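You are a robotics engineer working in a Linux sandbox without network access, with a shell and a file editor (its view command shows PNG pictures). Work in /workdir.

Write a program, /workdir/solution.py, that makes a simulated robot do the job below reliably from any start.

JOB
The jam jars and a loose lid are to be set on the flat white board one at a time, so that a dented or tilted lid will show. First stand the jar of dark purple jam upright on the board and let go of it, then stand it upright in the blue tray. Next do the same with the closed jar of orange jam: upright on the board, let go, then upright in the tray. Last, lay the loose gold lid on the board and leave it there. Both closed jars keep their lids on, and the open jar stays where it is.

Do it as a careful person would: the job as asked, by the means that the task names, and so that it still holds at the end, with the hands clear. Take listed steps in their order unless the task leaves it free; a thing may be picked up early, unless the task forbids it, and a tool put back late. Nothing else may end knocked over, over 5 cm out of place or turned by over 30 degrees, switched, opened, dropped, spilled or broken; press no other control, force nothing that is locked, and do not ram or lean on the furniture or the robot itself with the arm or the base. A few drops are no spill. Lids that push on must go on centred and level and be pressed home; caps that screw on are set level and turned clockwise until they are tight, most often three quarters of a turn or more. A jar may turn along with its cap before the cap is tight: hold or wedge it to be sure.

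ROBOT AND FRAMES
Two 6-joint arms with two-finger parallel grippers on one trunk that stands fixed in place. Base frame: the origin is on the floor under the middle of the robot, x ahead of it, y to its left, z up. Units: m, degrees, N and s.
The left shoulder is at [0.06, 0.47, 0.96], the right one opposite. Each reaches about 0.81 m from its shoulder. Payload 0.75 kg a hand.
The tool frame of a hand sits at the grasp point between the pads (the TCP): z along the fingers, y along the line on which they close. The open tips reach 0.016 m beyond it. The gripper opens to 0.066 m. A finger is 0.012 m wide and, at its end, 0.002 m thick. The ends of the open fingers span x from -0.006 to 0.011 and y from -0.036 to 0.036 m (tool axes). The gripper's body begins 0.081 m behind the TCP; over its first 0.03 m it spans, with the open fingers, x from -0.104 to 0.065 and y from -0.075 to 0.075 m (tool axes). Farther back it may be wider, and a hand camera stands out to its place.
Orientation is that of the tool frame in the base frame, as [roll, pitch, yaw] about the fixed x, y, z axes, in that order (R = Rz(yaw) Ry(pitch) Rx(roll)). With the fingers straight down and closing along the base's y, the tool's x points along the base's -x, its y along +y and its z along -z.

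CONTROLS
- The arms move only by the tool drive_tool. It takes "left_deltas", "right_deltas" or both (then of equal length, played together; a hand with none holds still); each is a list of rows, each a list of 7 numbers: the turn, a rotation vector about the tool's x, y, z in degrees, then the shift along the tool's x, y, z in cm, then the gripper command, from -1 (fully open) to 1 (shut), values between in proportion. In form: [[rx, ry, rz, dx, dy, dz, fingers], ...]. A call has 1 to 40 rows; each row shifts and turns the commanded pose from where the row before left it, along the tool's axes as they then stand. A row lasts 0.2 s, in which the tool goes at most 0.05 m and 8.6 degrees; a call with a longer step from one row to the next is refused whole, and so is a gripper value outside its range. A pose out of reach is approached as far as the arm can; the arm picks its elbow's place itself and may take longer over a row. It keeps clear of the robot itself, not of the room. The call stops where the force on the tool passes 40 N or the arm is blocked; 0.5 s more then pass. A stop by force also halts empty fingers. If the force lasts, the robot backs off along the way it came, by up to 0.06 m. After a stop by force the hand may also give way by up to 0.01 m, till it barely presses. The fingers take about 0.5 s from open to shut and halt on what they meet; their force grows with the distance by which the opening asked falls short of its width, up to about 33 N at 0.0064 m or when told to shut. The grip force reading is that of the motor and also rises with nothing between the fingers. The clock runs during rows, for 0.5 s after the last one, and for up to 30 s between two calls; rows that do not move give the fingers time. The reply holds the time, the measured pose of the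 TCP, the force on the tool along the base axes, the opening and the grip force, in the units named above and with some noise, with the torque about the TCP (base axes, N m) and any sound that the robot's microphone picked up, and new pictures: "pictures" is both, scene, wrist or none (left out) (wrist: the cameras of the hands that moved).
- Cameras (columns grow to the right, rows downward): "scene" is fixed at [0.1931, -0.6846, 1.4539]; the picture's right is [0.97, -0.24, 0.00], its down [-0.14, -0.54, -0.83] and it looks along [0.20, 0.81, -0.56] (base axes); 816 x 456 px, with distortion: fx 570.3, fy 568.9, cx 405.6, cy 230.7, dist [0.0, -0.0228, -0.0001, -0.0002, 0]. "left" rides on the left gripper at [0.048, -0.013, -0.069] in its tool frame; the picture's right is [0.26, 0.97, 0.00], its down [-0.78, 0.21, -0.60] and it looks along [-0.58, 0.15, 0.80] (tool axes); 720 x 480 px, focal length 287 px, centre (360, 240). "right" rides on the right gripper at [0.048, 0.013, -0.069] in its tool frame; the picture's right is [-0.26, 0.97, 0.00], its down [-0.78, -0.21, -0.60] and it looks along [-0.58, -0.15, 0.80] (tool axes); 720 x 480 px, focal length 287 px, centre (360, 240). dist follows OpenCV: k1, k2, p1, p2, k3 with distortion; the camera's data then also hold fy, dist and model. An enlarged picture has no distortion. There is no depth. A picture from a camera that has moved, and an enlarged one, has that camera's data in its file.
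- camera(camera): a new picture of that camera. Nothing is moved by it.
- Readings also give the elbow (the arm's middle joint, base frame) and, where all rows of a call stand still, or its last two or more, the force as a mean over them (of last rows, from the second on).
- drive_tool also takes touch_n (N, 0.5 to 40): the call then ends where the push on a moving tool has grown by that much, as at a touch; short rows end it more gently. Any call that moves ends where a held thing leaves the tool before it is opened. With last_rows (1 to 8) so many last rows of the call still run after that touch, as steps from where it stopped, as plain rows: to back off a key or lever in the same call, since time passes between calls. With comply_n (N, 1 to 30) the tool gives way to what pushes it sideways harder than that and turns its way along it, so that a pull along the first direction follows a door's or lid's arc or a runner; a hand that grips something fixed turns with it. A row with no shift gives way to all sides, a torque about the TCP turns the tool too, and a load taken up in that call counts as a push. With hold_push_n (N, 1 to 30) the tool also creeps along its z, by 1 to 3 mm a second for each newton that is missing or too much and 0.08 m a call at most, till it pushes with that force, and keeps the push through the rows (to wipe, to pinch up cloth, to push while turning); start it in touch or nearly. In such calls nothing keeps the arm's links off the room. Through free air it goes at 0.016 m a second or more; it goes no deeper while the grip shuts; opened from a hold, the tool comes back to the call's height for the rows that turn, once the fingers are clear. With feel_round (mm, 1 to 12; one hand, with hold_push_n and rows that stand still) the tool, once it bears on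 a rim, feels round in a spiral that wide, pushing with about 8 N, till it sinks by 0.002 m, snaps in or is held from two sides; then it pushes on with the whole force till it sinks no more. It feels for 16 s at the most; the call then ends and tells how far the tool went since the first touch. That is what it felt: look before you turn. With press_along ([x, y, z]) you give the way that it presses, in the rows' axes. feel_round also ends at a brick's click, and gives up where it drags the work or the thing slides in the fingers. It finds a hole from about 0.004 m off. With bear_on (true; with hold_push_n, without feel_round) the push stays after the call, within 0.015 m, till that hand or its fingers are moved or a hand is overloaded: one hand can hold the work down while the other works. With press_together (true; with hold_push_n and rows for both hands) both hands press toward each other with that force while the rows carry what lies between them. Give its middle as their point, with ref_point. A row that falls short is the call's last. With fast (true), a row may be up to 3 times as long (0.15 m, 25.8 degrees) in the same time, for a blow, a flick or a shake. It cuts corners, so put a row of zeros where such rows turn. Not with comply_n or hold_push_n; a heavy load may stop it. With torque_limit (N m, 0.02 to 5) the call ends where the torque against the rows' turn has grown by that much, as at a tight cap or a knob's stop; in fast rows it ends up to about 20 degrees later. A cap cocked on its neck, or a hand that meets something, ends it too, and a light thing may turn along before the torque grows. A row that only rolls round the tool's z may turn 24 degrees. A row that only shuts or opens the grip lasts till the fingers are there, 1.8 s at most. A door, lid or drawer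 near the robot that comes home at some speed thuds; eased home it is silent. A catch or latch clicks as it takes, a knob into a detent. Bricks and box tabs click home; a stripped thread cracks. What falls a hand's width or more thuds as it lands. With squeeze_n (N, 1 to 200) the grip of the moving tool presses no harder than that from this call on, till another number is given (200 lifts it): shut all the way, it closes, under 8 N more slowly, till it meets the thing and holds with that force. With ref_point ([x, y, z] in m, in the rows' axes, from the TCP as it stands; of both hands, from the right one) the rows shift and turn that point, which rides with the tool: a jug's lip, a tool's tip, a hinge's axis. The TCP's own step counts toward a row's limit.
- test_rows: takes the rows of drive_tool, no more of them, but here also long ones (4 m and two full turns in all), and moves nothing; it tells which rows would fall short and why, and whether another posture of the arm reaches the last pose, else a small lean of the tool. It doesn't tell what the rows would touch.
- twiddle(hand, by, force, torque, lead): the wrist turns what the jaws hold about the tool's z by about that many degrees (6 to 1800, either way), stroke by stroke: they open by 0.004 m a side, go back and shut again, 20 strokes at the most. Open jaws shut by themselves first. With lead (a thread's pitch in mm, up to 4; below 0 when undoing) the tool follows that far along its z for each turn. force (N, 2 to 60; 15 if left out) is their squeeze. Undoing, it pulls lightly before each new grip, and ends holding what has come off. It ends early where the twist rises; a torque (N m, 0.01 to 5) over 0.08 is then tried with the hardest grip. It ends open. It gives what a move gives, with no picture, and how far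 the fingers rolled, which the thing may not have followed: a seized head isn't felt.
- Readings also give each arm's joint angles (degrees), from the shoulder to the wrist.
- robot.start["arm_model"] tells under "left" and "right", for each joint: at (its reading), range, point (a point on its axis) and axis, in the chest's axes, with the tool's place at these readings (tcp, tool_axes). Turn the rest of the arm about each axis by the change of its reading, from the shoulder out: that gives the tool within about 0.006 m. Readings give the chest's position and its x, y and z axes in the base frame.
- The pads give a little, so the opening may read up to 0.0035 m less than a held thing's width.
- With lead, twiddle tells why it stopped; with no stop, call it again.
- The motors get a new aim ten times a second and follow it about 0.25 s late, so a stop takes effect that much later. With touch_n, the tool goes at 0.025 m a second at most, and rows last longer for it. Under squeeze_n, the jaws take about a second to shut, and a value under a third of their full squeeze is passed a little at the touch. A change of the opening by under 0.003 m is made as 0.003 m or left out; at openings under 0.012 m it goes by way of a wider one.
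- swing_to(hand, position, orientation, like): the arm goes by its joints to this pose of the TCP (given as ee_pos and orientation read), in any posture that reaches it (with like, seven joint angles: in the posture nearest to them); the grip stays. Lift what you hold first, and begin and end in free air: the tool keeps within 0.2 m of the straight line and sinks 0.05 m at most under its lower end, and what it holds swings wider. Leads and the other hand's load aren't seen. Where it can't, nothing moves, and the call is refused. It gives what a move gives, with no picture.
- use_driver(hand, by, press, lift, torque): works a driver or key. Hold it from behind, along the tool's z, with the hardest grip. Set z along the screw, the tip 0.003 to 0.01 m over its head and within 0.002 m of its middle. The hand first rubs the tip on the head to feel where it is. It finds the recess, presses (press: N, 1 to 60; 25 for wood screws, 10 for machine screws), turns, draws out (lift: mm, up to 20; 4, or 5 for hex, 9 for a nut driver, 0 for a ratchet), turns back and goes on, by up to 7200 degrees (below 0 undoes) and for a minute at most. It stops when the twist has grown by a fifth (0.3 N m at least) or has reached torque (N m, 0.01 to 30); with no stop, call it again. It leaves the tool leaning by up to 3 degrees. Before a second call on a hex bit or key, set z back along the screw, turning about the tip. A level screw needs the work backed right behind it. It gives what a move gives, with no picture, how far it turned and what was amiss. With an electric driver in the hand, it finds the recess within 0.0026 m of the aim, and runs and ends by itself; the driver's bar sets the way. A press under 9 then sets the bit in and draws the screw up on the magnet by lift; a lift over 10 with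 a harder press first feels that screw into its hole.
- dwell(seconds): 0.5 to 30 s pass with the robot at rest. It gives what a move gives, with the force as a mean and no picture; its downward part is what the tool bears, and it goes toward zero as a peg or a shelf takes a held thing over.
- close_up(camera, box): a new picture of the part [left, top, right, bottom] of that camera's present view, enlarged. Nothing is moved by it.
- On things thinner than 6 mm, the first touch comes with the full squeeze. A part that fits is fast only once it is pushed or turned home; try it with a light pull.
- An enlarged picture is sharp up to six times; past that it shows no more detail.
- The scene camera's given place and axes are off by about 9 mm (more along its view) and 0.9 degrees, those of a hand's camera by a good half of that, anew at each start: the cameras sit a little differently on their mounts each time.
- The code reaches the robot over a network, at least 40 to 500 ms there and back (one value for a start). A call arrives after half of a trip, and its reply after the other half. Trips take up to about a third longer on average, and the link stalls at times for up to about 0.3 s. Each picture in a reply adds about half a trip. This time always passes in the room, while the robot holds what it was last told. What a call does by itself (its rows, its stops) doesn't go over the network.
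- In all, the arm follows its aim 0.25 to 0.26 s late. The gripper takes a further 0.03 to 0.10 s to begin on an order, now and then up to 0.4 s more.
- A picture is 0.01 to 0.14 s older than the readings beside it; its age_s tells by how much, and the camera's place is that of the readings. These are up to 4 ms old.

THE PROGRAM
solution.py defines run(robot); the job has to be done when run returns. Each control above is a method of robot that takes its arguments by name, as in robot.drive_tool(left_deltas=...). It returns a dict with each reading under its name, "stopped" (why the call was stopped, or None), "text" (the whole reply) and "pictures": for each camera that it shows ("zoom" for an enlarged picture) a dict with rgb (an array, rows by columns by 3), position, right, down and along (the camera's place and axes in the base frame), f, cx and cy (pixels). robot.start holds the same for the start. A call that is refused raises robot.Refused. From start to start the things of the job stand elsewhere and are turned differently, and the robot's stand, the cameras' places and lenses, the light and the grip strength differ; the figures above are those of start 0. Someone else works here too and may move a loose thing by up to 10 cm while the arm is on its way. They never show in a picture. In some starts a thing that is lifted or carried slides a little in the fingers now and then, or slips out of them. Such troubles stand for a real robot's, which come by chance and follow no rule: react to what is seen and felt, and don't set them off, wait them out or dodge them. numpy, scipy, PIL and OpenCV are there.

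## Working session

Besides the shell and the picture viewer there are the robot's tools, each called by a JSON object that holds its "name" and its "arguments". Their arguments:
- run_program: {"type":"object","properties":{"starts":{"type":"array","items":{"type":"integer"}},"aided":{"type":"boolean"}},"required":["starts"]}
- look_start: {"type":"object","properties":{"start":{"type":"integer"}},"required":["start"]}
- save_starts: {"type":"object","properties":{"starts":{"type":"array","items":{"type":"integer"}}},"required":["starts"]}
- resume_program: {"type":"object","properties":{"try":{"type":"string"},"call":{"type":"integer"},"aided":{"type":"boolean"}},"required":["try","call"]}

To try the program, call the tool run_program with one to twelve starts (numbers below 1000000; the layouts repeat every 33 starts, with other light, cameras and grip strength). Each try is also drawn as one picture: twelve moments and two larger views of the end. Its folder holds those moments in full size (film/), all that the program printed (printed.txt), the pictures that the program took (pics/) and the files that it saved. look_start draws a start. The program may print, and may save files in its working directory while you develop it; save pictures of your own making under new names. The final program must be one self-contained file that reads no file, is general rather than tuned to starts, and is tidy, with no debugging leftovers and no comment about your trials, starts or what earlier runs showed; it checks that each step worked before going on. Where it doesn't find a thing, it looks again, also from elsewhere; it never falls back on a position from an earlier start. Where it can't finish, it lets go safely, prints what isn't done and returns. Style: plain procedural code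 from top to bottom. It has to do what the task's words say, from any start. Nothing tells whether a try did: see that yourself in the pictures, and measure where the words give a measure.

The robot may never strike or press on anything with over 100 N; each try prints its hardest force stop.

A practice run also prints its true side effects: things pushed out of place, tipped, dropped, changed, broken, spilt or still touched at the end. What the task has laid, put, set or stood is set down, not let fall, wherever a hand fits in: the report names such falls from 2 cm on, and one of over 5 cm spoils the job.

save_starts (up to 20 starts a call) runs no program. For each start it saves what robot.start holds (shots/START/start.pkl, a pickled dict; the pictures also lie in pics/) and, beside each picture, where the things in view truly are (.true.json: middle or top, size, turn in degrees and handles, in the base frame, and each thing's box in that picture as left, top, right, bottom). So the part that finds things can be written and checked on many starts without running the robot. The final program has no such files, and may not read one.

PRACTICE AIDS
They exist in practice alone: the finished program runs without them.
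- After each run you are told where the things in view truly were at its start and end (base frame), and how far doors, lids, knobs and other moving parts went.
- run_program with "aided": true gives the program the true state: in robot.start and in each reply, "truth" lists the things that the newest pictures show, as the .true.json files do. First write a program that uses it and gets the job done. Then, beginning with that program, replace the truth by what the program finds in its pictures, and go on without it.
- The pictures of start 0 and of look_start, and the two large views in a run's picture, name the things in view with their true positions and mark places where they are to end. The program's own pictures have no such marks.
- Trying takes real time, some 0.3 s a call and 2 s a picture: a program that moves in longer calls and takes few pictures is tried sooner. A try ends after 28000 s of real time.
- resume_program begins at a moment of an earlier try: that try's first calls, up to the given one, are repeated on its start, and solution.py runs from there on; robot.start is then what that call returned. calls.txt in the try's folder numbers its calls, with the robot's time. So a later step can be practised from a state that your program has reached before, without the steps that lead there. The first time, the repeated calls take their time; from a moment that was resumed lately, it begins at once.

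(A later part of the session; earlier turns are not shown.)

{"name": "run_program", "arguments": {"starts": [16,18,35,5,4,12,17,19], "aided": true}}

```text
start 16: the program ran to its end; ended at 576 s after 562 calls; force stops 0; side effects: none; picture: runs/010_start16/film.png
truly, at the start (base frame, m): blueberry jam jar middle [0.429, 0.224, 0.891], turned 14.0 degrees; melamine offcut middle [0.405, -0.016, 0.847], turned 129.0 degrees; hardware kit tray middle [0.665, 0.07, 0.859], turned -149.0 degrees; apricot jam jar middle [0.446, -0.17, 0.891], turned -124.0 degrees; lid middle [0.44, -0.27, 0.847], turned 90.0 degrees; lid middle [0.446, -0.17, 0.939], turned -124.0 degrees; lid middle [0.429, 0.224, 0.939], turned 14.0 degrees; apricot jam jar middle [0.556, -0.254, 0.891], turned -114.0 degrees
truly, at the end (base frame, m): blueberry jam jar middle [0.667, 0.157, 0.895], turned 13.0 degrees; melamine offcut middle [0.405, -0.017, 0.847], turned 129.0 degrees; hardware kit tray middle [0.665, 0.07, 0.859], turned -149.0 degrees; apricot jam jar middle [0.586, 0.108, 0.895], turned -89.0 degrees; lid middle [0.406, -0.013, 0.862], turned 115.0 degrees; apricot jam jar middle [0.556, -0.254, 0.891], turned -114.0 degrees; lid middle [0.586, 0.108, 0.943], turned -89.0 degrees
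truly, parts that move: fan heater heat dial turns from 0 (shut) to 120 (open) degrees: 0 at the start, 0 to 0 on the way, 0 at the end; cutlery unit top drawer slides from 0 (shut) to 400 (open) mm: 0 at the start, 0 to 0 on the way, 0 at the end; vanity unit right door turns from 0 (shut) to 100 (open) degrees: 0 at the start, 0 to 0 on the way, 0 at the end; vanity unit left door turns from 0 (shut) to 100 (open) degrees: 0 at the start, 0 to 0 on the way, 0 at the end
Trying again: the right hand lost what it held
Done.

start 18: the program ran to its end; ended at 1528 s after 1085 calls; force stops 4, the hardest at 40 N; side effects: jam jar tipped; picture: runs/010_start18/film.png
truly, at the start (base frame, m): blueberry jam jar middle [0.495, 0.28, 0.891], turned -51.0 degrees; melamine offcut middle [0.387, 0.107, 0.847], turned -42.0 degrees; hardware kit tray middle [0.656, 0.056, 0.859], turned 174.0 degrees; apricot jam jar middle [0.465, -0.098, 0.891], turned 165.0 degrees; lid middle [0.44, -0.22, 0.847], turned 90.0 degrees; lid middle [0.465, -0.098, 0.939], turned 165.0 degrees; fan heater middle [0.58, 0.65, 0.965], turned -90.0 degrees; fan heater heat dial middle [0.58, 0.585, 1.073], turned to 0.0 degrees (shut 0.0, open 120.0); apricot jam jar middle [0.603, -0.238, 0.891], turned -115.0 degrees; lid middle [0.495, 0.28, 0.939], turned -51.0 degrees
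truly, at the end (base frame, m): blueberry jam jar middle [0.628, 0.135, 0.895], turned -69.0 degrees; melamine offcut middle [0.387, 0.107, 0.847], turned -42.0 degrees; hardware kit tray middle [0.661, 0.056, 0.859], turned 176.0 degrees; lid middle [0.44, -0.22, 0.847], turned 90.0 degrees; fan heater heat dial middle [0.58, 0.585, 1.073], turned to 0.0 degrees (shut 0.0, open 120.0)
truly, parts that move: fan heater heat dial turns from 0 (shut) to 120 (open) degrees: 0 at the start, 0 to 0 on the way, 0 at the end
Trying again: the right hand lost what it held
Trying again: the orange lid was not found
Trying again: the orange lid was not found
Trying again: the orange lid was not found
Trying again: the orange lid was not found
Trying again: the orange lid was not found
Trying again: the orange lid was not found
Trying again: the orange lid was not found
Trying again: the orange lid was not found
Stopped: the orange lid could not be brought to the tray
Not done: [('orange', 'tray'), ('loose', 'board')]

start 35: the program ran to its end; ended at 355 s after 236 calls; force stops 0; side effects: jam jar tipped; picture: runs/010_start35/film.png
truly, at the start (base frame, m): blueberry jam jar middle [0.44, 0.231, 0.891], turned 73.0 degrees; melamine offcut middle [0.445, 0.1, 0.847], turned -175.0 degrees; hardware kit tray middle [0.673, 0.052, 0.859], turned -9.0 degrees; apricot jam jar middle [0.43, -0.086, 0.891], turned 95.0 degrees; lid middle [0.44, -0.22, 0.847], turned 90.0 degrees; lid middle [0.43, -0.086, 0.939], turned 94.0 degrees; fan heater middle [0.58, 0.65, 0.965], turned -90.0 degrees; fan heater heat dial middle [0.58, 0.585, 1.073], turned to 0.0 degrees (shut 0.0, open 120.0); apricot jam jar middle [0.557, -0.225, 0.891], turned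 146.0 degrees; lid middle [0.44, 0.231, 0.939], turned 73.0 degrees
truly, at the end (base frame, m): blueberry jam jar middle [0.535, 0.02, 0.875], turned 7.0 degrees; melamine offcut middle [0.444, 0.103, 0.847], turned -173.0 degrees; hardware kit tray middle [0.682, 0.053, 0.859], turned -6.0 degrees; apricot jam jar middle [0.434, -0.09, 0.891], turned 85.0 degrees; lid middle [0.44, -0.22, 0.847], turned 90.0 degrees; lid middle [0.434, -0.09, 0.939], turned 85.0 degrees; apricot jam jar middle [0.557, -0.225, 0.891], turned 146.0 degrees
truly, parts that move: fan heater heat dial turns from 0 (shut) to 120 (open) degrees: 0 at the start, 0 to 0 on the way, 0 at the end; vanity unit right door turns from 0 (shut) to 100 (open) degrees: 0 at the start, 0 to 0 on the way, 0 at the end
Trying again: the left hand lost what it held
Trying again: the left hand lost what it held
Trying again: no hand can reach the lid of the fallen purple jar
Trying again: no hand can reach the lid of the fallen purple jar
Trying again: no hand can reach the lid of the fallen purple jar
Trying again: no hand can reach the lid of the fallen purple jar
Trying again: no hand can reach the lid of the fallen purple jar
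Trying again: no hand can reach the lid of the fallen purple jar
Trying again: no hand can reach the lid of the fallen purple jar
Stopped: the purple lid could not be brought to the tray
Not done: [('purple', 'tray'), ('orange', 'board'), ('orange', 'tray'), ('loose', 'board')]

start 5: the program ran to its end; ended at 418 s after 446 calls; force stops 0; side effects: none; picture: runs/010_start5/film.png
truly, at the start (base frame, m): blueberry jam jar middle [0.299, 0.086, 0.891], turned 0.0 degrees; melamine offcut middle [0.298, -0.029, 0.847], turned 175.0 degrees; hardware kit tray middle [0.551, -0.003, 0.859], turned -135.0 degrees; apricot jam jar middle [0.31, -0.145, 0.891], turned 20.0 degrees; lid middle [0.34, -0.27, 0.847], turned 90.0 degrees; lid middle [0.299, 0.086, 0.939], turned 0.0 degrees; lid middle [0.31, -0.145, 0.939], turned 20.0 degrees; apricot jam jar middle [0.46, -0.294, 0.891], turned 134.0 degrees
truly, at the end (base frame, m): blueberry jam jar middle [0.529, 0.081, 0.895], turned 17.0 degrees; melamine offcut middle [0.298, -0.029, 0.847], turned 175.0 degrees; hardware kit tray middle [0.551, -0.003, 0.859], turned -135.0 degrees; apricot jam jar middle [0.519, -0.034, 0.895], turned 11.0 degrees; lid middle [0.299, -0.024, 0.862], turned 116.0 degrees; fan heater heat dial middle [0.48, 0.535, 1.073], turned to 0.0 degrees (shut 0.0, open 120.0); apricot jam jar middle [0.46, -0.294, 0.891], turned 134.0 degrees; lid middle [0.529, 0.081, 0.943], turned 17.0 degrees; fan heater middle [0.48, 0.6, 0.965], turned -90.0 degrees; lid middle [0.519, -0.034, 0.943], turned 11.0 degrees
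truly, parts that move: fan heater heat dial turns from 0 (shut) to 120 (open) degrees: 0 at the start, 0 to 0 on the way, 0 at the end; cutlery unit top drawer slides from 0 (shut) to 400 (open) mm: 0 at the start, 0 to 0 on the way, 0 at the end; vanity unit right door turns from 0 (shut) to 100 (open) degrees: 0 at the start, 0 to 0 on the way, 0 at the end; vanity unit left door turns from 0 (shut) to 100 (open) degrees: 0 at the start, 0 to 0 on the way, 0 at the end
Done.

start 4: the program ran to its end; ended at 483 s after 479 calls; force stops 0; side effects: none; picture: runs/010_start4/film.png
truly, at the start (base frame, m): blueberry jam jar middle [0.413, 0.298, 0.891], turned 180.0 degrees; melamine offcut middle [0.343, 0.142, 0.847], turned -82.0 degrees; hardware kit tray middle [0.674, 0.215, 0.859], turned 176.0 degrees; apricot jam jar middle [0.494, -0.03, 0.891], turned 170.0 degrees; lid middle [0.39, -0.12, 0.847], turned 90.0 degrees; lid middle [0.413, 0.298, 0.939], turned 180.0 degrees; lid middle [0.494, -0.03, 0.939], turned 170.0 degrees; apricot jam jar middle [0.529, -0.145, 0.891], turned -68.0 degrees; fan heater heat dial middle [0.53, 0.685, 1.073], turned to 0.0 degrees (shut 0.0, open 120.0)
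truly, at the end (base frame, m): blueberry jam jar middle [0.639, 0.296, 0.895], turned -172.0 degrees; melamine offcut middle [0.343, 0.142, 0.847], turned -82.0 degrees; hardware kit tray middle [0.674, 0.215, 0.859], turned 176.0 degrees; apricot jam jar middle [0.629, 0.171, 0.895], turned -153.0 degrees; lid middle [0.344, 0.147, 0.862], turned 92.0 degrees; cleaning sponge middle [0.46, -0.47, 0.856]; apricot jam jar middle [0.529, -0.145, 0.891], turned -68.0 degrees; lid middle [0.639, 0.296, 0.943], turned -172.0 degrees
truly, parts that move: fan heater heat dial turns from 0 (shut) to 120 (open) degrees: 0 at the start, 0 to 0 on the way, 0 at the end; vanity unit right door turns from 0 (shut) to 100 (open) degrees: 0 at the start, 0 to 0 on the way, -0 at the end; cutlery unit top drawer slides from 0 (shut) to 400 (open) mm: 0 at the start, 0 to 0 on the way, 0 at the end; vanity unit left door turns from 0 (shut) to 100 (open) degrees: 0 at the start, 0 to 0 on the way, -0 at the end
Done.

start 12: the program ran to its end; ended at 463 s after 477 calls; force stops 0; side effects: none; picture: runs/010_start12/film.png
truly, at the start (base frame, m): blueberry jam jar middle [0.407, 0.303, 0.891], turned -101.0 degrees; melamine offcut middle [0.344, 0.158, 0.847], turned 163.0 degrees; hardware kit tray middle [0.669, 0.13, 0.859], turned -125.0 degrees; apricot jam jar middle [0.378, 0.021, 0.891], turned 116.0 degrees; lid middle [0.39, -0.12, 0.847], turned 90.0 degrees; lid middle [0.378, 0.021, 0.939], turned 116.0 degrees; lid middle [0.407, 0.303, 0.939], turned -101.0 degrees; apricot jam jar middle [0.485, -0.149, 0.891], turned 170.0 degrees
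truly, at the end (base frame, m): blueberry jam jar middle [0.636, 0.214, 0.895], turned -100.0 degrees; melamine offcut middle [0.344, 0.158, 0.847], turned 163.0 degrees; hardware kit tray middle [0.669, 0.13, 0.859], turned -125.0 degrees; apricot jam jar middle [0.584, 0.138, 0.895], turned 150.0 degrees; lid middle [0.346, 0.158, 0.862], turned 91.0 degrees; apricot jam jar middle [0.485, -0.149, 0.891], turned 170.0 degrees; cleaning sponge middle [0.46, -0.47, 0.856]; lid middle [0.584, 0.138, 0.943], turned 150.0 degrees
truly, parts that move: fan heater heat dial turns from 0 (shut) to 120 (open) degrees: 0 at the start, 0 to 0 on the way, 0 at the end; vanity unit right door turns from 0 (shut) to 100 (open) degrees: 0 at the start, 0 to 0 on the way, 0 at the end; cutlery unit top drawer slides from 0 (shut) to 400 (open) mm: 0 at the start, 0 to 0 on the way, 0 at the end; vanity unit left door turns from 0 (shut) to 100 (open) degrees: 0 at the start, 0 to 0 on the way, 0 at the end
Done.

start 17: the program ran to its end; ended at 926 s after 982 calls; force stops 0; side effects: none; picture: runs/010_start17/film.png
truly, at the start (base frame, m): blueberry jam jar middle [0.345, 0.221, 0.891], turned -91.0 degrees; melamine offcut middle [0.331, 0.049, 0.847], turned 91.0 degrees; hardware kit tray middle [0.61, 0.154, 0.859], turned 6.0 degrees; apricot jam jar middle [0.372, -0.086, 0.891], turned -92.0 degrees; lid middle [0.39, -0.22, 0.847], turned 90.0 degrees; lid middle [0.372, -0.086, 0.939], turned -92.0 degrees; lid middle [0.345, 0.221, 0.939], turned -91.0 degrees; apricot jam jar middle [0.577, -0.259, 0.891], turned -32.0 degrees
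truly, at the end (base frame, m): blueberry jam jar middle [0.515, 0.201, 0.895], turned -83.0 degrees; melamine offcut middle [0.329, 0.046, 0.847], turned 91.0 degrees; hardware kit tray middle [0.581, 0.161, 0.859], turned 9.0 degrees; apricot jam jar middle [0.547, 0.076, 0.895], turned -63.0 degrees; lid middle [0.329, 0.053, 0.862], turned 113.0 degrees; lid middle [0.515, 0.201, 0.943], turned -83.0 degrees; fan heater heat dial middle [0.53, 0.585, 1.073], turned to 0.0 degrees (shut 0.0, open 120.0); lid middle [0.547, 0.076, 0.943], turned -63.0 degrees; apricot jam jar middle [0.577, -0.259, 0.891], turned -32.0 degrees
truly, parts that move: fan heater heat dial turns from 0 (shut) to 120 (open) degrees: 0 at the start, 0 to 0 on the way, 0 at the end; cutlery unit top drawer slides from 0 (shut) to 400 (open) mm: 0 at the start, 0 to 0 on the way, 0 at the end; vanity unit right door turns from 0 (shut) to 100 (open) degrees: 0 at the start, 0 to 0 on the way, 0 at the end; vanity unit left door turns from 0 (shut) to 100 (open) degrees: 0 at the start, 0 to 0 on the way, 0 at the end
Trying again: the left hand lost what it held
Trying again: the left hand lost what it held
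Trying again: the purple lid does not come to rest on the board
Trying again: the purple lid is not where it was
Done.

start 19: the program ran to its end; ended at 460 s after 465 calls; force stops 0; side effects: none; picture: runs/010_start19/film.png
truly, at the start (base frame, m): blueberry jam jar middle [0.505, 0.277, 0.891], turned -130.0 degrees; melamine offcut middle [0.331, 0.089, 0.847], turned 115.0 degrees; hardware kit tray middle [0.57, 0.08, 0.859], turned 90.0 degrees; apricot jam jar middle [0.395, -0.083, 0.891], turned 103.0 degrees; lid middle [0.39, -0.17, 0.847], turned 90.0 degrees; lid middle [0.395, -0.083, 0.939], turned 103.0 degrees; lid middle [0.505, 0.277, 0.939], turned -130.0 degrees; apricot jam jar middle [0.635, -0.184, 0.891], turned 39.0 degrees
truly, at the end (base frame, m): blueberry jam jar middle [0.572, 0.126, 0.895], turned -139.0 degrees; melamine offcut middle [0.331, 0.089, 0.847], turned 115.0 degrees; hardware kit tray middle [0.57, 0.08, 0.859], turned 90.0 degrees; apricot jam jar middle [0.496, 0.031, 0.895], turned 126.0 degrees; lid middle [0.331, 0.091, 0.862], turned 112.0 degrees; lid middle [0.572, 0.126, 0.943], turned -139.0 degrees; lid middle [0.496, 0.031, 0.943], turned 126.0 degrees; cleaning sponge middle [0.46, -0.52, 0.856]
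truly, parts that move: fan heater heat dial turns from 0 (shut) to 120 (open) degrees: 0 at the start, 0 to 0 on the way, 0 at the end; cutlery unit top drawer slides from 0 (shut) to 400 (open) mm: 0 at the start, 0 to 0 on the way, 0 at the end; vanity unit right door turns from 0 (shut) to 100 (open) degrees: 0 at the start, 0 to 0 on the way, 0 at the end; vanity unit left door turns from 0 (shut) to 100 (open) degrees: 0 at the start, 0 to 0 on the way, 0 at the end
Done.
```

```bash
cd /workdir; cp dev/act.py dev/act_010.py; cp dev/vision.py dev/vision_010.py; for r in 16 18 35 17; do echo == $r; grep -n -E '^[0-9.]+ (>> (transfer|grasp|swing|recover|search)|!! (deliver|grasp|swing|search))' runs/010_start$r/trace.txt | cut -c1-170 | head -30; done; cat dev/sm.sh
```

```text
== 16
66:70.4 >> transfer (, purple, board)
78:80.4 >> grasp (, purple, {hand:left, tilt:0.6981, heading:-0.5994, goal:board, near:None})
241:174.4 >> transfer (, purple, tray)
253:178.5 >> grasp (, purple, {hand:left, tilt:0.9774, heading:-0.7615, goal:tray, near:None})
400:263.4 >> transfer (, orange, board)
413:269.7 >> grasp (, orange, {hand:right, tilt:0.5585, heading:0.6624, goal:board, near:None})
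493:319.3 !! deliver Trouble('the right hand lost what it held')
494:319.3 >> recover (, orange, {hand:right, tilt:0.5585, heading:0.8774, goal:board, near:None})
503:323.9 >> search (, orange)
552:359.3 >> grasp (, orange, {hand:left, tilt:0.8378, heading:-0.9752, goal:board, near:None})
631:407.1 >> transfer (, orange, tray)
643:411.8 >> grasp (, orange, {hand:left, tilt:0.8378, heading:-0.9697, goal:tray, near:None})
765:480.8 >> transfer (, loose, board)
778:486.8 >> grasp (, loose, {hand:right, tilt:0.4887, heading:0.4867, goal:board, near:None})
903:561.8 >> search (, purple)
913:562.7 >> search (, orange)
938:569.7 >> search (, loose)
== 18
67:84.7 >> transfer (, purple, board)
79:95.6 >> grasp (, purple, {hand:left, tilt:0.4887, heading:-0.4111, goal:board, near:None})
200:176.8 >> transfer (, purple, tray)
211:180.8 >> grasp (, purple, {hand:left, tilt:0.9076, heading:-0.6323, goal:tray, near:None})
341:273.0 >> transfer (, orange, board)
354:280.4 >> grasp (, orange, {hand:right, tilt:0.9774, heading:0.5287, goal:board, near:None})
485:377.6 >> transfer (, orange, tray)
496:381.6 >> grasp (, orange, {hand:right, tilt:1.0472, heading:1.2707, goal:tray, near:None})
587:471.2 !! deliver Trouble('the right hand lost what it held')
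588:471.2 >> recover (, orange, {hand:right, tilt:1.0472, heading:1.0301, goal:tray, near:None})
595:472.9 >> search (, orange)
750:602.9 !! search Trouble('the orange lid was not found')
751:602.9 >> search (, orange)
906:736.3 !! search Trouble('the orange lid was not found')
907:736.3 >> search (, orange)
1059:869.0 !! search Trouble('the orange lid was not found')
1060:869.0 >> search (, orange)
1218:1004.5 !! search Trouble('the orange lid was not found')
1219:1004.5 >> search (, orange)
1368:1132.3 !! search Trouble('the orange lid was not found')
1369:1132.3 >> search (, orange)
1520:1261.7 !! search Trouble('the orange lid was not found')
1521:1261.7 >> search (, orange)
1677:1390.4 !! search Trouble('the orange lid was not found')
1678:1390.4 >> search (, orange)
1829:1521.0 !! search Trouble('the orange lid was not found')
== 35
79:110.3 >> transfer (, purple, board)
91:121.4 >> grasp (, purple, {hand:left, tilt:0.4887, heading:-0.5643, goal:board, near:None})
191:193.0 >> transfer (, purple, tray)
202:197.0 >> grasp (, purple, {hand:left, tilt:0.9774, heading:-0.5549, goal:tray, near:None})
253:239.4 !! deliver Trouble('the left hand lost what it held')
254:239.4 >> recover (, purple, {hand:left, tilt:0.9774, heading:-0.5549, goal:tray, near:None})
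261:241.1 >> search (, purple)
324:282.7 >> grasp_fallen (, purple, [0.2258, -0.9741, -0.0124], {hand:left, tilt:0.6981, heading:-0.8736, goal:None, near:[0.4486, 0.006, 0.967], axes:<(3, 3)>})
354:317.0 >> swing_upright (, purple, {hand:left, tilt:0.6981, heading:-0.8736, goal:None, near:[0.4514, 0.007, 0.967], axes:<(3, 3)>})
357:321.7 !! swing_upright Trouble('the left hand lost what it held')
358:321.7 >> recover (, purple, {hand:left, tilt:0.6981, heading:-0.8736, goal:None, near:[0.4514, 0.007, 0.967], axes:<(3, 3)>})
367:327.1 >> search (, purple)
381:328.2 >> search (, purple)
395:331.2 >> search (, purple)
409:334.2 >> search (, purple)
423:337.2 >> search (, purple)
437:340.1 >> search (, purple)
451:343.2 >> search (, purple)
== 17
67:66.1 >> transfer (, purple, board)
78:76.0 >> grasp (, purple, {hand:left, tilt:0.4887, heading:-0.7118, goal:board, near:None})
110:95.3 !! deliver Trouble('the left hand lost what it held')
111:95.3 >> recover (, purple, {hand:left, tilt:0.4887, heading:-0.7118, goal:board, near:None})
120:99.6 >> search (, purple)
138:101.8 >> grasp (, purple, {hand:left, tilt:0.4887, heading:-0.7124, goal:board, near:None})
213:140.9 !! deliver Trouble('the left hand lost what it held')
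214:140.9 >> recover (, purple, {hand:left, tilt:0.4887, heading:-0.8966, goal:board, near:None})
223:145.2 >> search (, purple)
265:170.7 >> grasp (, purple, {hand:right, tilt:0.9774, heading:0.8944, goal:board, near:None})
671:450.5 !! deliver Trouble('the purple lid does not come to rest on the board')
672:450.5 >> recover (, purple, {hand:right, tilt:0.9774, heading:0.8775, goal:board, near:None})
740:486.9 >> search (, purple)
779:505.0 >> grasp (, purple, {hand:left, tilt:0.4887, heading:-0.8500, goal:board, near:None})
786:510.4 !! grasp Trouble('the purple lid is not where it was')
787:510.4 >> recover (, purple, {hand:left, tilt:0.4887, heading:-0.8500, goal:board, near:None})
793:510.4 >> search (, purple)
818:515.9 >> grasp (, purple, {hand:left, tilt:0.4887, heading:-0.7547, goal:board, near:None})
941:578.4 >> transfer (, purple, tray)
959:583.3 >> grasp (, purple, {hand:left, tilt:0.4887, heading:-1.0395, goal:tray, near:None})
1195:701.3 >> transfer (, orange, board)
1214:708.9 >> grasp (, orange, {hand:right, tilt:0.6283, heading:0.8851, goal:board, near:None})
1329:770.5 >> transfer (, orange, tray)
1347:776.0 >> grasp (, orange, {hand:left, tilt:0.6981, heading:-0.9947, goal:tray, near:None})
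1463:834.9 >> transfer (, loose, board)
1476:840.7 >> grasp (, loose, {hand:right, tilt:0.4887, heading:0.6466, goal:board, near:None})
1608:911.4 >> search (, purple)
1627:913.8 >> search (, orange)
1654:920.3 >> search (, loose)
#!/bin/bash
# short trace: sm.sh RUN t0 t1
awk -v a=${2:-0} -v b=${3:-9999} '$1>=a && $1<=b' /workdir/runs/$1/trace.txt | grep -v 'camera\|things {\|note_lids\|cmd \[0.0, 0.0, 0.0\] g-\?1 .*XXX' | sed 's/stopped in row.*/STOP/; s/<view>, //; s/  */ /g; s/<(3, 3)>//; s/, /,/g' | cut -c1-${W:-230}
```

View /workdir/runs/010_start18/film.png

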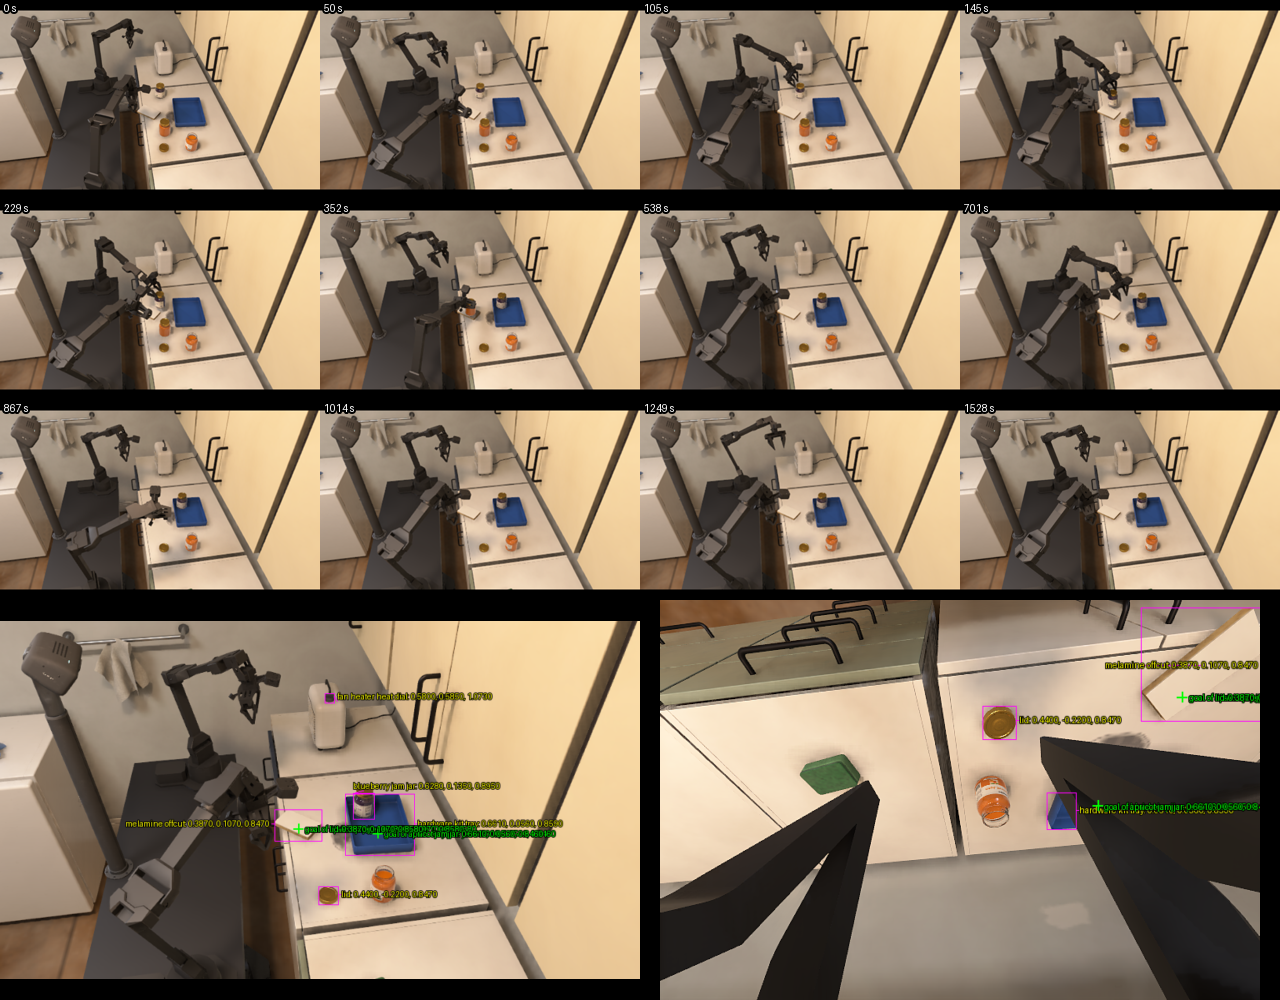

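```bash
cd /workdir; export W=190; echo ==18; dev/sm.sh 010_start18 448 473 | grep -v 'nearest_lid\|goal_in'; echo ==35;  dev/sm.sh 010_start35 218 241| grep -v 'nearest_lid\|goal_in'; echo ==17; dev/sm.sh 010_start17 88 97| grep -v 'goal_in'; dev/sm.sh 010_start17 131 141| grep -v 'nearest_lid\|goal_in';  echo ==16; dev/sm.sh 010_start16 308 320| grep -v 'nearest_lid\|goal_in'
```

```text
==18
448.4 #351 r cmd [0.1,1.2,15.6] g1 at [0.4588,0.0774,0.9879] F [5.1,8.5,-15.3] q [35,70,33,20] gap 0.06 22.5 
449.9 #352 r cmd [-1.5,1.5,11.8] g1 at [0.459,0.0775,0.9894] F [7.9,10.1,-19.2] q [35,70,33,20] gap 0.06 23.0 
451.3 #353 r cmd [-0.4,0.8,10.9] g1 at [0.4582,0.0791,0.9922] F [20.1,24.4,-17.9] q [35,70,32,20] gap 0.06 23.3 
453.4 #354 r cmd [0.8,-1.9,6.9] g1 at [0.457,0.0793,0.9924] F [1.4,2.3,0.4] q [35,70,33,20] gap 0.06 22.9 STOP
455.2 #355 r cmd [2.9,-2.3,18.0] g1 at [0.4583,0.0776,0.9908] F [6.0,5.8,-5.3] q [35,70,33,20] gap 0.06 23.3 
456.6 #356 r cmd [-0.3,1.6,10.4] g1 at [0.4596,0.0771,0.9914] F [3.5,1.8,-9.7] q [35,70,32,20] gap 0.06 22.8 
457.7 #357 r cmd [0.0,0.0,0.0] g1 at [0.4595,0.0772,0.9919] F [2.9,1.4,-7.9] q [35,70,32,20] gap 0.06 23.0 
457.7 lid_in_hand (,right,orange,1.0472) -> [-0.0007,-0.0,0.0078]
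459.5 #359 l cmd [0.0,0.0,0.0] g-1 at [0.3805,0.2482,1.1639] F [0.7,-0.1,-1.0] q [-19,101,-3,56] gap 0.066 0.0 
462.4 #361 r cmd [24.4,-21.0,4.3] g1 at [0.4844,0.06,0.9935] F [20.6,19.2,-7.6] q [35,70,31,19] gap 0.06 23.0 
464.1 #362 r cmd [-3.0,1.1,5.9] g1 at [0.4832,0.0583,0.9926] F [7.6,7.7,-12.5] q [34,70,27,19] gap 0.06 22.6 
465.5 #363 r cmd [1.4,0.8,7.2] g1 at [0.4825,0.0597,0.9984] F [9.7,9.9,-11.3] q [34,70,29,19] gap 0.06 22.7 
466.6 #364 r cmd [0.0,0.0,0.0] g1 at [0.4824,0.0598,0.9992] F [10.3,11.2,-10.6] q [34,70,29,19] gap 0.06 23.0 
466.6 lid_in_hand (,right,orange,1.0472) -> [-0.0003,-0.0,0.0076]
468.4 #366 l cmd [0.0,0.0,0.0] g-1 at [0.3805,0.2482,1.1638] F [0.1,0.9,0.3] q [-19,101,-3,56] gap 0.066 0.1 
471.2 #368 r cmd [37.2,-23.1,-9.6] g1 at [0.5002,0.0479,1.0171] F [0.6,1.5,-1.0] q [33,70,27,18] gap 0.0 17.9 STOP
471.2 !! carry_to Trouble('the right hand lost what it held')
471.2 !! deliver Trouble('the right hand lost what it held')
471.2 >> recover (,orange,{hand:right,tilt:1.0472,heading:1.0301,goal:tray,near:None})
471.2 recover -> False
471.2 TRUTH blu [0.628,0.135,0.895] t0 ; mel [0.387,0.107,0.847] t0 ; har [0.661,0.056,0.859] t0 ; apr [0.398,-0.047,0.875] t90 ; lid [0.44,-0.22,0.847] t0 ; lid [0.628,0.135,0.943] t0 ; lid
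471.2 >> let_go (,right)
472.9 #369 r cmd [0.0,0.0,0.0] g-1 at [0.4998,0.0483,1.0173] F [2.7,3.2,1.9] q [33,70,27,18] gap 0.066 0.1 ['heard: thud']
472.9 let_go -> None
472.9 >> search (,orange)
==35
219.1 #148 l cmd [2.1,-0.5,5.9] g-1 at [0.4301,0.1106,0.9576] F [6.1,-2.7,-4.8] q [10,114,-82,15] gap 0.0661 0.0 
220.2 #149 l cmd [2.9,-1.1,5.7] g-1 at [0.4311,0.1096,0.9622] F [1.8,-2.3,-4.9] q [10,114,-84,15] gap 0.0661 0.1 
221.4 #150 l cmd [0.0,0.0,0.0] g-1 at [0.4313,0.1094,0.9628] F [4.1,-2.8,-4.6] q [10,114,-84,15] gap 0.0661 0.0 
224.0 #152 l cmd [11.4,-7.4,-21.2] g-1 at [0.4423,0.1023,0.9573] F [-9.9,8.2,1.6] q [13,111,-81,14] gap 0.0661 0.0 
225.2 #153 l cmd [0.0,0.0,0.0] g-1 at [0.4425,0.1021,0.9573] F [-9.5,8.5,2.0] q [13,111,-81,14] gap 0.0661 0.0 
227.6 #155 l cmd [0.0,0.0,0.0] g1 at [0.4437,0.1018,0.9577] F [-7.3,9.6,1.6] q [13,111,-79,14] gap 0.0599 32.9 
227.6 grasp -> None
227.6 TRUTH blu [0.449,0.098,0.907] t0 ; mel [0.445,0.1,0.847] t0 ; har [0.673,0.052,0.859] t0 ; apr [0.43,-0.086,0.891] t0 ; lid [0.44,-0.22,0.847] t0 ; lid [0.449,0.098,0.955] t0 ; lid [0.
227.6 >> deliver (,purple,{hand:left,tilt:0.9774,heading:-0.5549,goal:tray,near:None})
227.6 >> carry_to (,purple,{hand:left,tilt:0.9774,heading:-0.5549,goal:tray,near:None},[0.643,0.1322,0.943],-0.5251)
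228.7 #156 l cmd [0.0,0.0,0.0] g1 at [0.4438,0.1017,0.9577] F [-5.9,9.2,1.9] q [13,111,-79,14] gap 0.0599 33.1 
228.7 lid_in_hand (,left,purple,0.9774) -> [0.0005,0.0,0.008]
231.7 #158 l cmd [1.8,-1.2,56.2] g1 at [0.4439,0.1029,0.9829] F [3.5,-0.7,-13.6] q [10,108,-60,17] gap 0.0599 32.8 
232.8 #159 l cmd [-0.6,0.2,12.6] g1 at [0.4441,0.1034,0.9958] F [3.4,0.8,-13.2] q [9,108,-58,17] gap 0.0599 32.9 
233.9 #160 l cmd [0.0,0.0,0.0] g1 at [0.4442,0.103,0.9966] F [2.4,0.4,-13.2] q [9,108,-58,17] gap 0.0599 33.2 
233.9 lid_in_hand (,left,purple,0.9774) -> [0.0003,0.0,0.0078]
236.1 #162 r cmd [0.0,0.0,0.0] g-1 at [0.3464,-0.2266,1.1676] F [2.0,3.2,0.1] q [-24,106,3,51] gap 0.0661 0.0 
239.4 #164 l cmd [40.9,5.3,-17.4] g1 at [0.4839,0.1075,1.007] F [1.1,-0.3,1.5] q [12,102,-47,15] gap 0.0 26.0 STOP
239.4 !! carry_to Trouble('the left hand lost what it held')
239.4 !! deliver Trouble('the left hand lost what it held')
239.4 >> recover (,purple,{hand:left,tilt:0.9774,heading:-0.5549,goal:tray,near:None})
239.4 recover -> False
239.4 TRUTH blu [0.493,0.008,0.88] t102 ; mel [0.445,0.1,0.847] t0 ; har [0.673,0.052,0.859] t0 ; apr [0.43,-0.086,0.891] t0 ; lid [0.44,-0.22,0.847] t0 ; lid [0.501,-0.038,0.871] t102 ; lid
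239.4 >> let_go (,left)
==17
88.0 #69 l cmd [0.0,0.0,0.0] g-1 at [0.3368,0.234,0.9478] F [-8.7,5.2,-2.7] q [-10,128,2,35] gap 0.066 0.0 
88.0 nearest_lid ([0.3469,0.2226,0.9398],0.0150) -> {centre:[0.3474,0.2223,0.9397],axis:[-0.0129,0.0178,0.9998],fit:0.9444,seen:0.9444,kind:purple}
89.5 #71 l cmd [9.6,-9.4,-5.5] g-1 at [0.3467,0.2257,0.9431] F [-9.8,6.5,0.1] q [-7,125,2,35] gap 0.066 0.0 
90.3 #72 l cmd [0.0,0.0,0.0] g-1 at [0.347,0.2255,0.9433] F [-8.2,7.1,0.4] q [-7,125,2,35] gap 0.066 0.0 
90.3 nearest_lid ([0.3474,0.2223,0.9397],0.0150) -> {centre:[0.3463,0.2227,0.9404],axis:[-0.0002,0.0121,0.9999],fit:1.0000,seen:1.0000,kind:purple}
91.9 #74 l cmd [0.0,0.0,0.0] g1 at [0.3472,0.2249,0.9435] F [-10.0,5.3,0.9] q [-7,125,1,35] gap 0.0587 33.3 
91.9 grasp -> None
91.9 TRUTH blu [0.345,0.221,0.891] t0 ; mel [0.331,0.049,0.847] t0 ; har [0.61,0.154,0.859] t0 ; apr [0.372,-0.086,0.891] t0 ; lid [0.39,-0.22,0.847] t0 ; lid [0.345,0.221,0.939] t0 ; lid [0
91.9 >> deliver (,purple,{hand:left,tilt:0.4887,heading:-0.7118,goal:board,near:None})
91.9 >> carry_to (,purple,{hand:left,tilt:0.4887,heading:-0.7118,goal:board,near:None},[0.3331,0.0496,0.955],-0.9948)
92.6 #75 l cmd [0.0,0.0,0.0] g1 at [0.3473,0.2248,0.9435] F [-8.4,4.8,1.1] q [-7,125,1,35] gap 0.0587 33.2 
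92.6 nearest_lid ([0.3477,0.2213,0.939],0.0250) -> {centre:[0.3465,0.2228,0.9392],axis:[0.0041,0.0011,1.0],fit:0.8889,seen:0.8889,kind:purple}
92.6 lid_in_hand (,left,purple,0.4887) -> [0.0045,0.0,0.0037]
95.3 #77 l cmd [0.4,-0.0,41.1] g1 at [0.3494,0.2249,0.9761] F [0.4,-1.4,1.4] q [-9,121,1,42] gap 0.0 22.8 STOP
95.3 !! carry_to Trouble('the left hand lost what it held')
95.3 !! deliver Trouble('the left hand lost what it held')
95.3 >> recover (,purple,{hand:left,tilt:0.4887,heading:-0.7118,goal:board,near:None})
95.3 recover -> False
95.3 TRUTH blu [0.348,0.223,0.891] t0 ; mel [0.331,0.049,0.847] t0 ; har [0.61,0.154,0.859] t0 ; apr [0.372,-0.086,0.891] t0 ; lid [0.39,-0.22,0.847] t0 ; lid [0.348,0.223,0.939] t0 ; lid [0
95.3 >> let_go (,left)
96.7 #78 l cmd [0.0,0.0,0.0] g-1 at [0.3494,0.2249,0.9761] F [-0.8,0.3,0.3] q [-9,121,1,42] gap 0.066 0.1 
131.5 #120 l cmd [0.0,0.0,0.0] g1 at [0.3487,0.1897,0.9735] F [-8.1,10.2,-8.3] q [-5,117,2,41] gap 0.0587 32.6 
131.5 lid_in_hand (,left,purple,0.4887) -> [0.0057,0.0,0.0029]
132.7 #122 r cmd [0.0,0.0,0.0] g-1 at [0.2088,-0.186,1.1637] F [-1.4,-1.1,-0.3] q [-29,105,-1,66] gap 0.066 0.0 
134.3 #124 l cmd [-6.3,-37.1,-0.2] g1 at [0.3448,0.1526,0.9734] F [-9.6,11.5,-9.0] q [0,112,2,42] gap 0.0587 33.1 
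135.0 #125 l cmd [0.0,0.0,0.0] g1 at [0.3449,0.152,0.9739] F [-8.7,10.2,-8.8] q [0,111,2,42] gap 0.0587 32.7 
135.0 lid_in_hand (,left,purple,0.4887) -> [0.0059,0.0,0.0029]
136.2 #127 r cmd [0.0,0.0,0.0] g-1 at [0.2088,-0.186,1.1637] F [-0.9,-0.9,0.4] q [-29,105,-1,66] gap 0.066 0.0 
138.2 #129 l cmd [-3.7,-28.5,-0.3] g1 at [0.3436,0.123,0.9796] F [-8.3,11.1,-0.4] q [3,107,1,43] gap 0.058 32.8 
139.0 #130 l cmd [0.0,0.0,0.0] g1 at [0.3437,0.1229,0.9796] F [-7.2,11.3,0.0] q [3,107,1,43] gap 0.058 32.6 
139.0 lid_in_hand (,left,purple,0.4887) -> [0.0182,0.0,0.0179]
140.9 #132 l cmd [2.0,-2.2,12.8] g1 at [0.3437,0.1213,0.9887] F [-3.6,4.7,-3.3] q [3,104,2,47] gap 0.0 25.0 STOP
140.9 !! carry_to Trouble('the left hand lost what it held')
140.9 !! deliver Trouble('the left hand lost what it held')
140.9 >> recover (,purple,{hand:left,tilt:0.4887,heading:-0.8966,goal:board,near:None})
140.9 recover -> False
140.9 TRUTH blu [0.339,0.119,0.907] t0 ; mel [0.331,0.049,0.847] t0 ; har [0.61,0.154,0.859] t0 ; apr [0.372,-0.086,0.891] t0 ; lid [0.39,-0.22,0.847] t0 ; lid [0.339,0.119,0.955] t0 ; lid [
140.9 >> let_go (,left)
==16
309.0 #302 r cmd [-8.2,26.6,0.1] g1 at [0.4207,-0.0756,0.9822] F [-13.2,-14.0,-9.0] q [14,93,2,37] gap 0.0598 32.8 
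309.9 #303 r cmd [0.0,0.0,0.0] g1 at [0.4208,-0.0753,0.9823] F [-11.3,-14.2,-8.3] q [14,93,2,37] gap 0.0598 33.1 
309.9 lid_in_hand (,right,orange,0.5585) -> [0.0034,-0.0,0.0054]
311.3 #305 l cmd [0.0,0.0,0.0] g-1 at [0.2495,0.198,1.1694] F [-1.2,0.7,0.0] q [-26,102,-1,67] gap 0.066 0.1 
313.9 #307 r cmd [-10.5,31.9,0.7] g1 at [0.4109,-0.0436,0.984] F [-12.6,-15.6,-8.8] q [18,88,2,39] gap 0.0598 33.2 
314.8 #308 r cmd [0.0,0.0,0.0] g1 at [0.4105,-0.0426,0.9831] F [-9.6,-12.0,-6.0] q [18,88,2,39] gap 0.0598 32.9 
314.8 lid_in_hand (,right,orange,0.5585) -> [0.0037,0.0,0.0052]
316.2 #310 l cmd [0.0,0.0,0.0] g-1 at [0.2495,0.198,1.1693] F [-0.5,1.6,-1.0] q [-26,102,-1,67] gap 0.066 0.1 
319.3 #312 r cmd [-8.5,33.0,-1.3] g1 at [0.405,-0.0092,0.9901] F [5.5,5.7,4.4] q [21,82,3,40] gap 0.0 25.5 STOP
319.3 !! carry_to Trouble('the right hand lost what it held')
319.3 !! deliver Trouble('the right hand lost what it held')
319.3 >> recover (,orange,{hand:right,tilt:0.5585,heading:0.8774,goal:board,near:None})
319.3 recover -> False
319.3 TRUTH blu [0.667,0.158,0.895] t0 ; mel [0.405,-0.016,0.847] t0 ; har [0.665,0.07,0.859] t0 ; apr [0.415,-0.036,0.907] t0 ; lid [0.44,-0.27,0.847] t0 ; lid [0.415,-0.036,0.955] t0 ; apr
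319.3 >> let_go (,right)
```

```bash
cd /workdir; export W=200; grep -E 'TRUTH|>> (lower|carry_to|watch)|lower +->|lid_in_hand|stands_on' runs/010_start17/trace.txt | awk '$1>140 && $1<300' | sed 's/; apr.*//; s/  */ /g; s/, /,/g' | cut -c1-150 | head -40; dev/sm.sh 010_start17 228 256 | grep '#.* r cmd' | cut -c1-120; grep TRUTH runs/010_start17/trace.txt | sed 's/^\([0-9.]*\).*har \(\[[^]]*\]\).*/\1 \2/' | uniq -f1 | head -20
```

```text
140.9 TRUTH blu [0.339,0.119,0.907] t0 ; mel [0.331,0.049,0.847] t0 ; har [0.61,0.154,0.859] t0 
145.9 TRUTH blu [0.339,0.119,0.907] t0 ; mel [0.331,0.049,0.847] t0 ; har [0.61,0.154,0.859] t0 
145.9 >> watch_goal (,{hand:right,tilt:0.9774,heading:0.8944,goal:board,near:None})
190.6 TRUTH blu [0.339,0.119,0.907] t0 ; mel [0.331,0.049,0.847] t0 ; har [0.61,0.154,0.859] t0 
190.6 >> carry_to (,purple,{hand:right,tilt:0.9774,heading:0.8944,goal:board,near:None},[0.3331,0.0496,0.955],0.8775)
191.3 lid_in_hand (,right,purple,0.9774) -> [-0.0019,-0.0,0.0091]
196.7 lid_in_hand (,right,purple,0.9774) -> [-0.0013,-0.0,0.0084]
200.9 lid_in_hand (,right,purple,0.9774) -> [-0.0015,-0.0,0.0081]
205.0 lid_in_hand (,right,purple,0.9774) -> [-0.0014,-0.0,0.0083]
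206.2 >> lower (,right,[0.3282,0.0437,0.9585],<(3,3)>)
222.6 lower -> -0.0154
222.6 TRUTH blu [0.334,0.051,0.907] t1 ; mel [0.331,0.049,0.847] t0 ; har [0.61,0.154,0.859] t0 
222.6 >> watch_goal (,{hand:right,tilt:0.9774,heading:0.8775,goal:board,near:None},purple)
247.7 >> carry_to (,purple,{hand:right,tilt:0.9774,heading:0.8775,goal:board,near:None},[0.3331,0.0496,0.955],0.8775)
249.4 lid_in_hand (,right,purple,0.9774) -> [-0.0011,-0.0,0.0083]
253.1 lid_in_hand (,right,purple,0.9774) -> [-0.0011,-0.0,0.0088]
256.9 lid_in_hand (,right,purple,0.9774) -> [-0.0012,-0.0,0.0086]
258.0 >> lower (,right,[0.3281,0.0435,0.9589],<(3,3)>)
272.5 lower -> -0.0158
272.5 TRUTH blu [0.33,0.053,0.908] t2 ; mel [0.331,0.048,0.847] t0 ; har [0.61,0.154,0.859] t0 
272.5 >> watch_goal (,{hand:right,tilt:0.9774,heading:0.8775,goal:board,near:None},purple)
299.1 >> carry_to (,purple,{hand:right,tilt:0.9774,heading:0.8775,goal:board,near:None},[0.3331,0.0496,0.955],0.8775)
249.4 #238 r cmd [0.0,0.0,0.0] g1 at [0.3244,0.047,0.9583] F [0.4,0.2,1.0] q [20,99,-63,15] gap 0.0597 32.7 
251.2 #240 r cmd [0.1,1.4,36.7] g1 at [0.3231,0.0437,0.9598] F [3.2,3.0,-14.5] q [20,98,-54,17] gap 0.0597 32.9 
252.4 #241 r cmd [-0.6,3.0,29.5] g1 at [0.3232,0.0457,0.9887] F [0.9,5.5,-13.2] q [17,98,-55,17] gap 0.0597 32.6 
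253.1 #242 r cmd [0.0,0.0,0.0] g1 at [0.3229,0.0458,0.9895] F [1.8,5.9,-12.2] q [17,98,-55,17] gap 0.0597 32.7 
66.1 [0.61, 0.154, 0.859]
639.4 [0.596, 0.156, 0.86]
664.7 [0.587, 0.16, 0.859]
696.5 [0.581, 0.161, 0.859]
```

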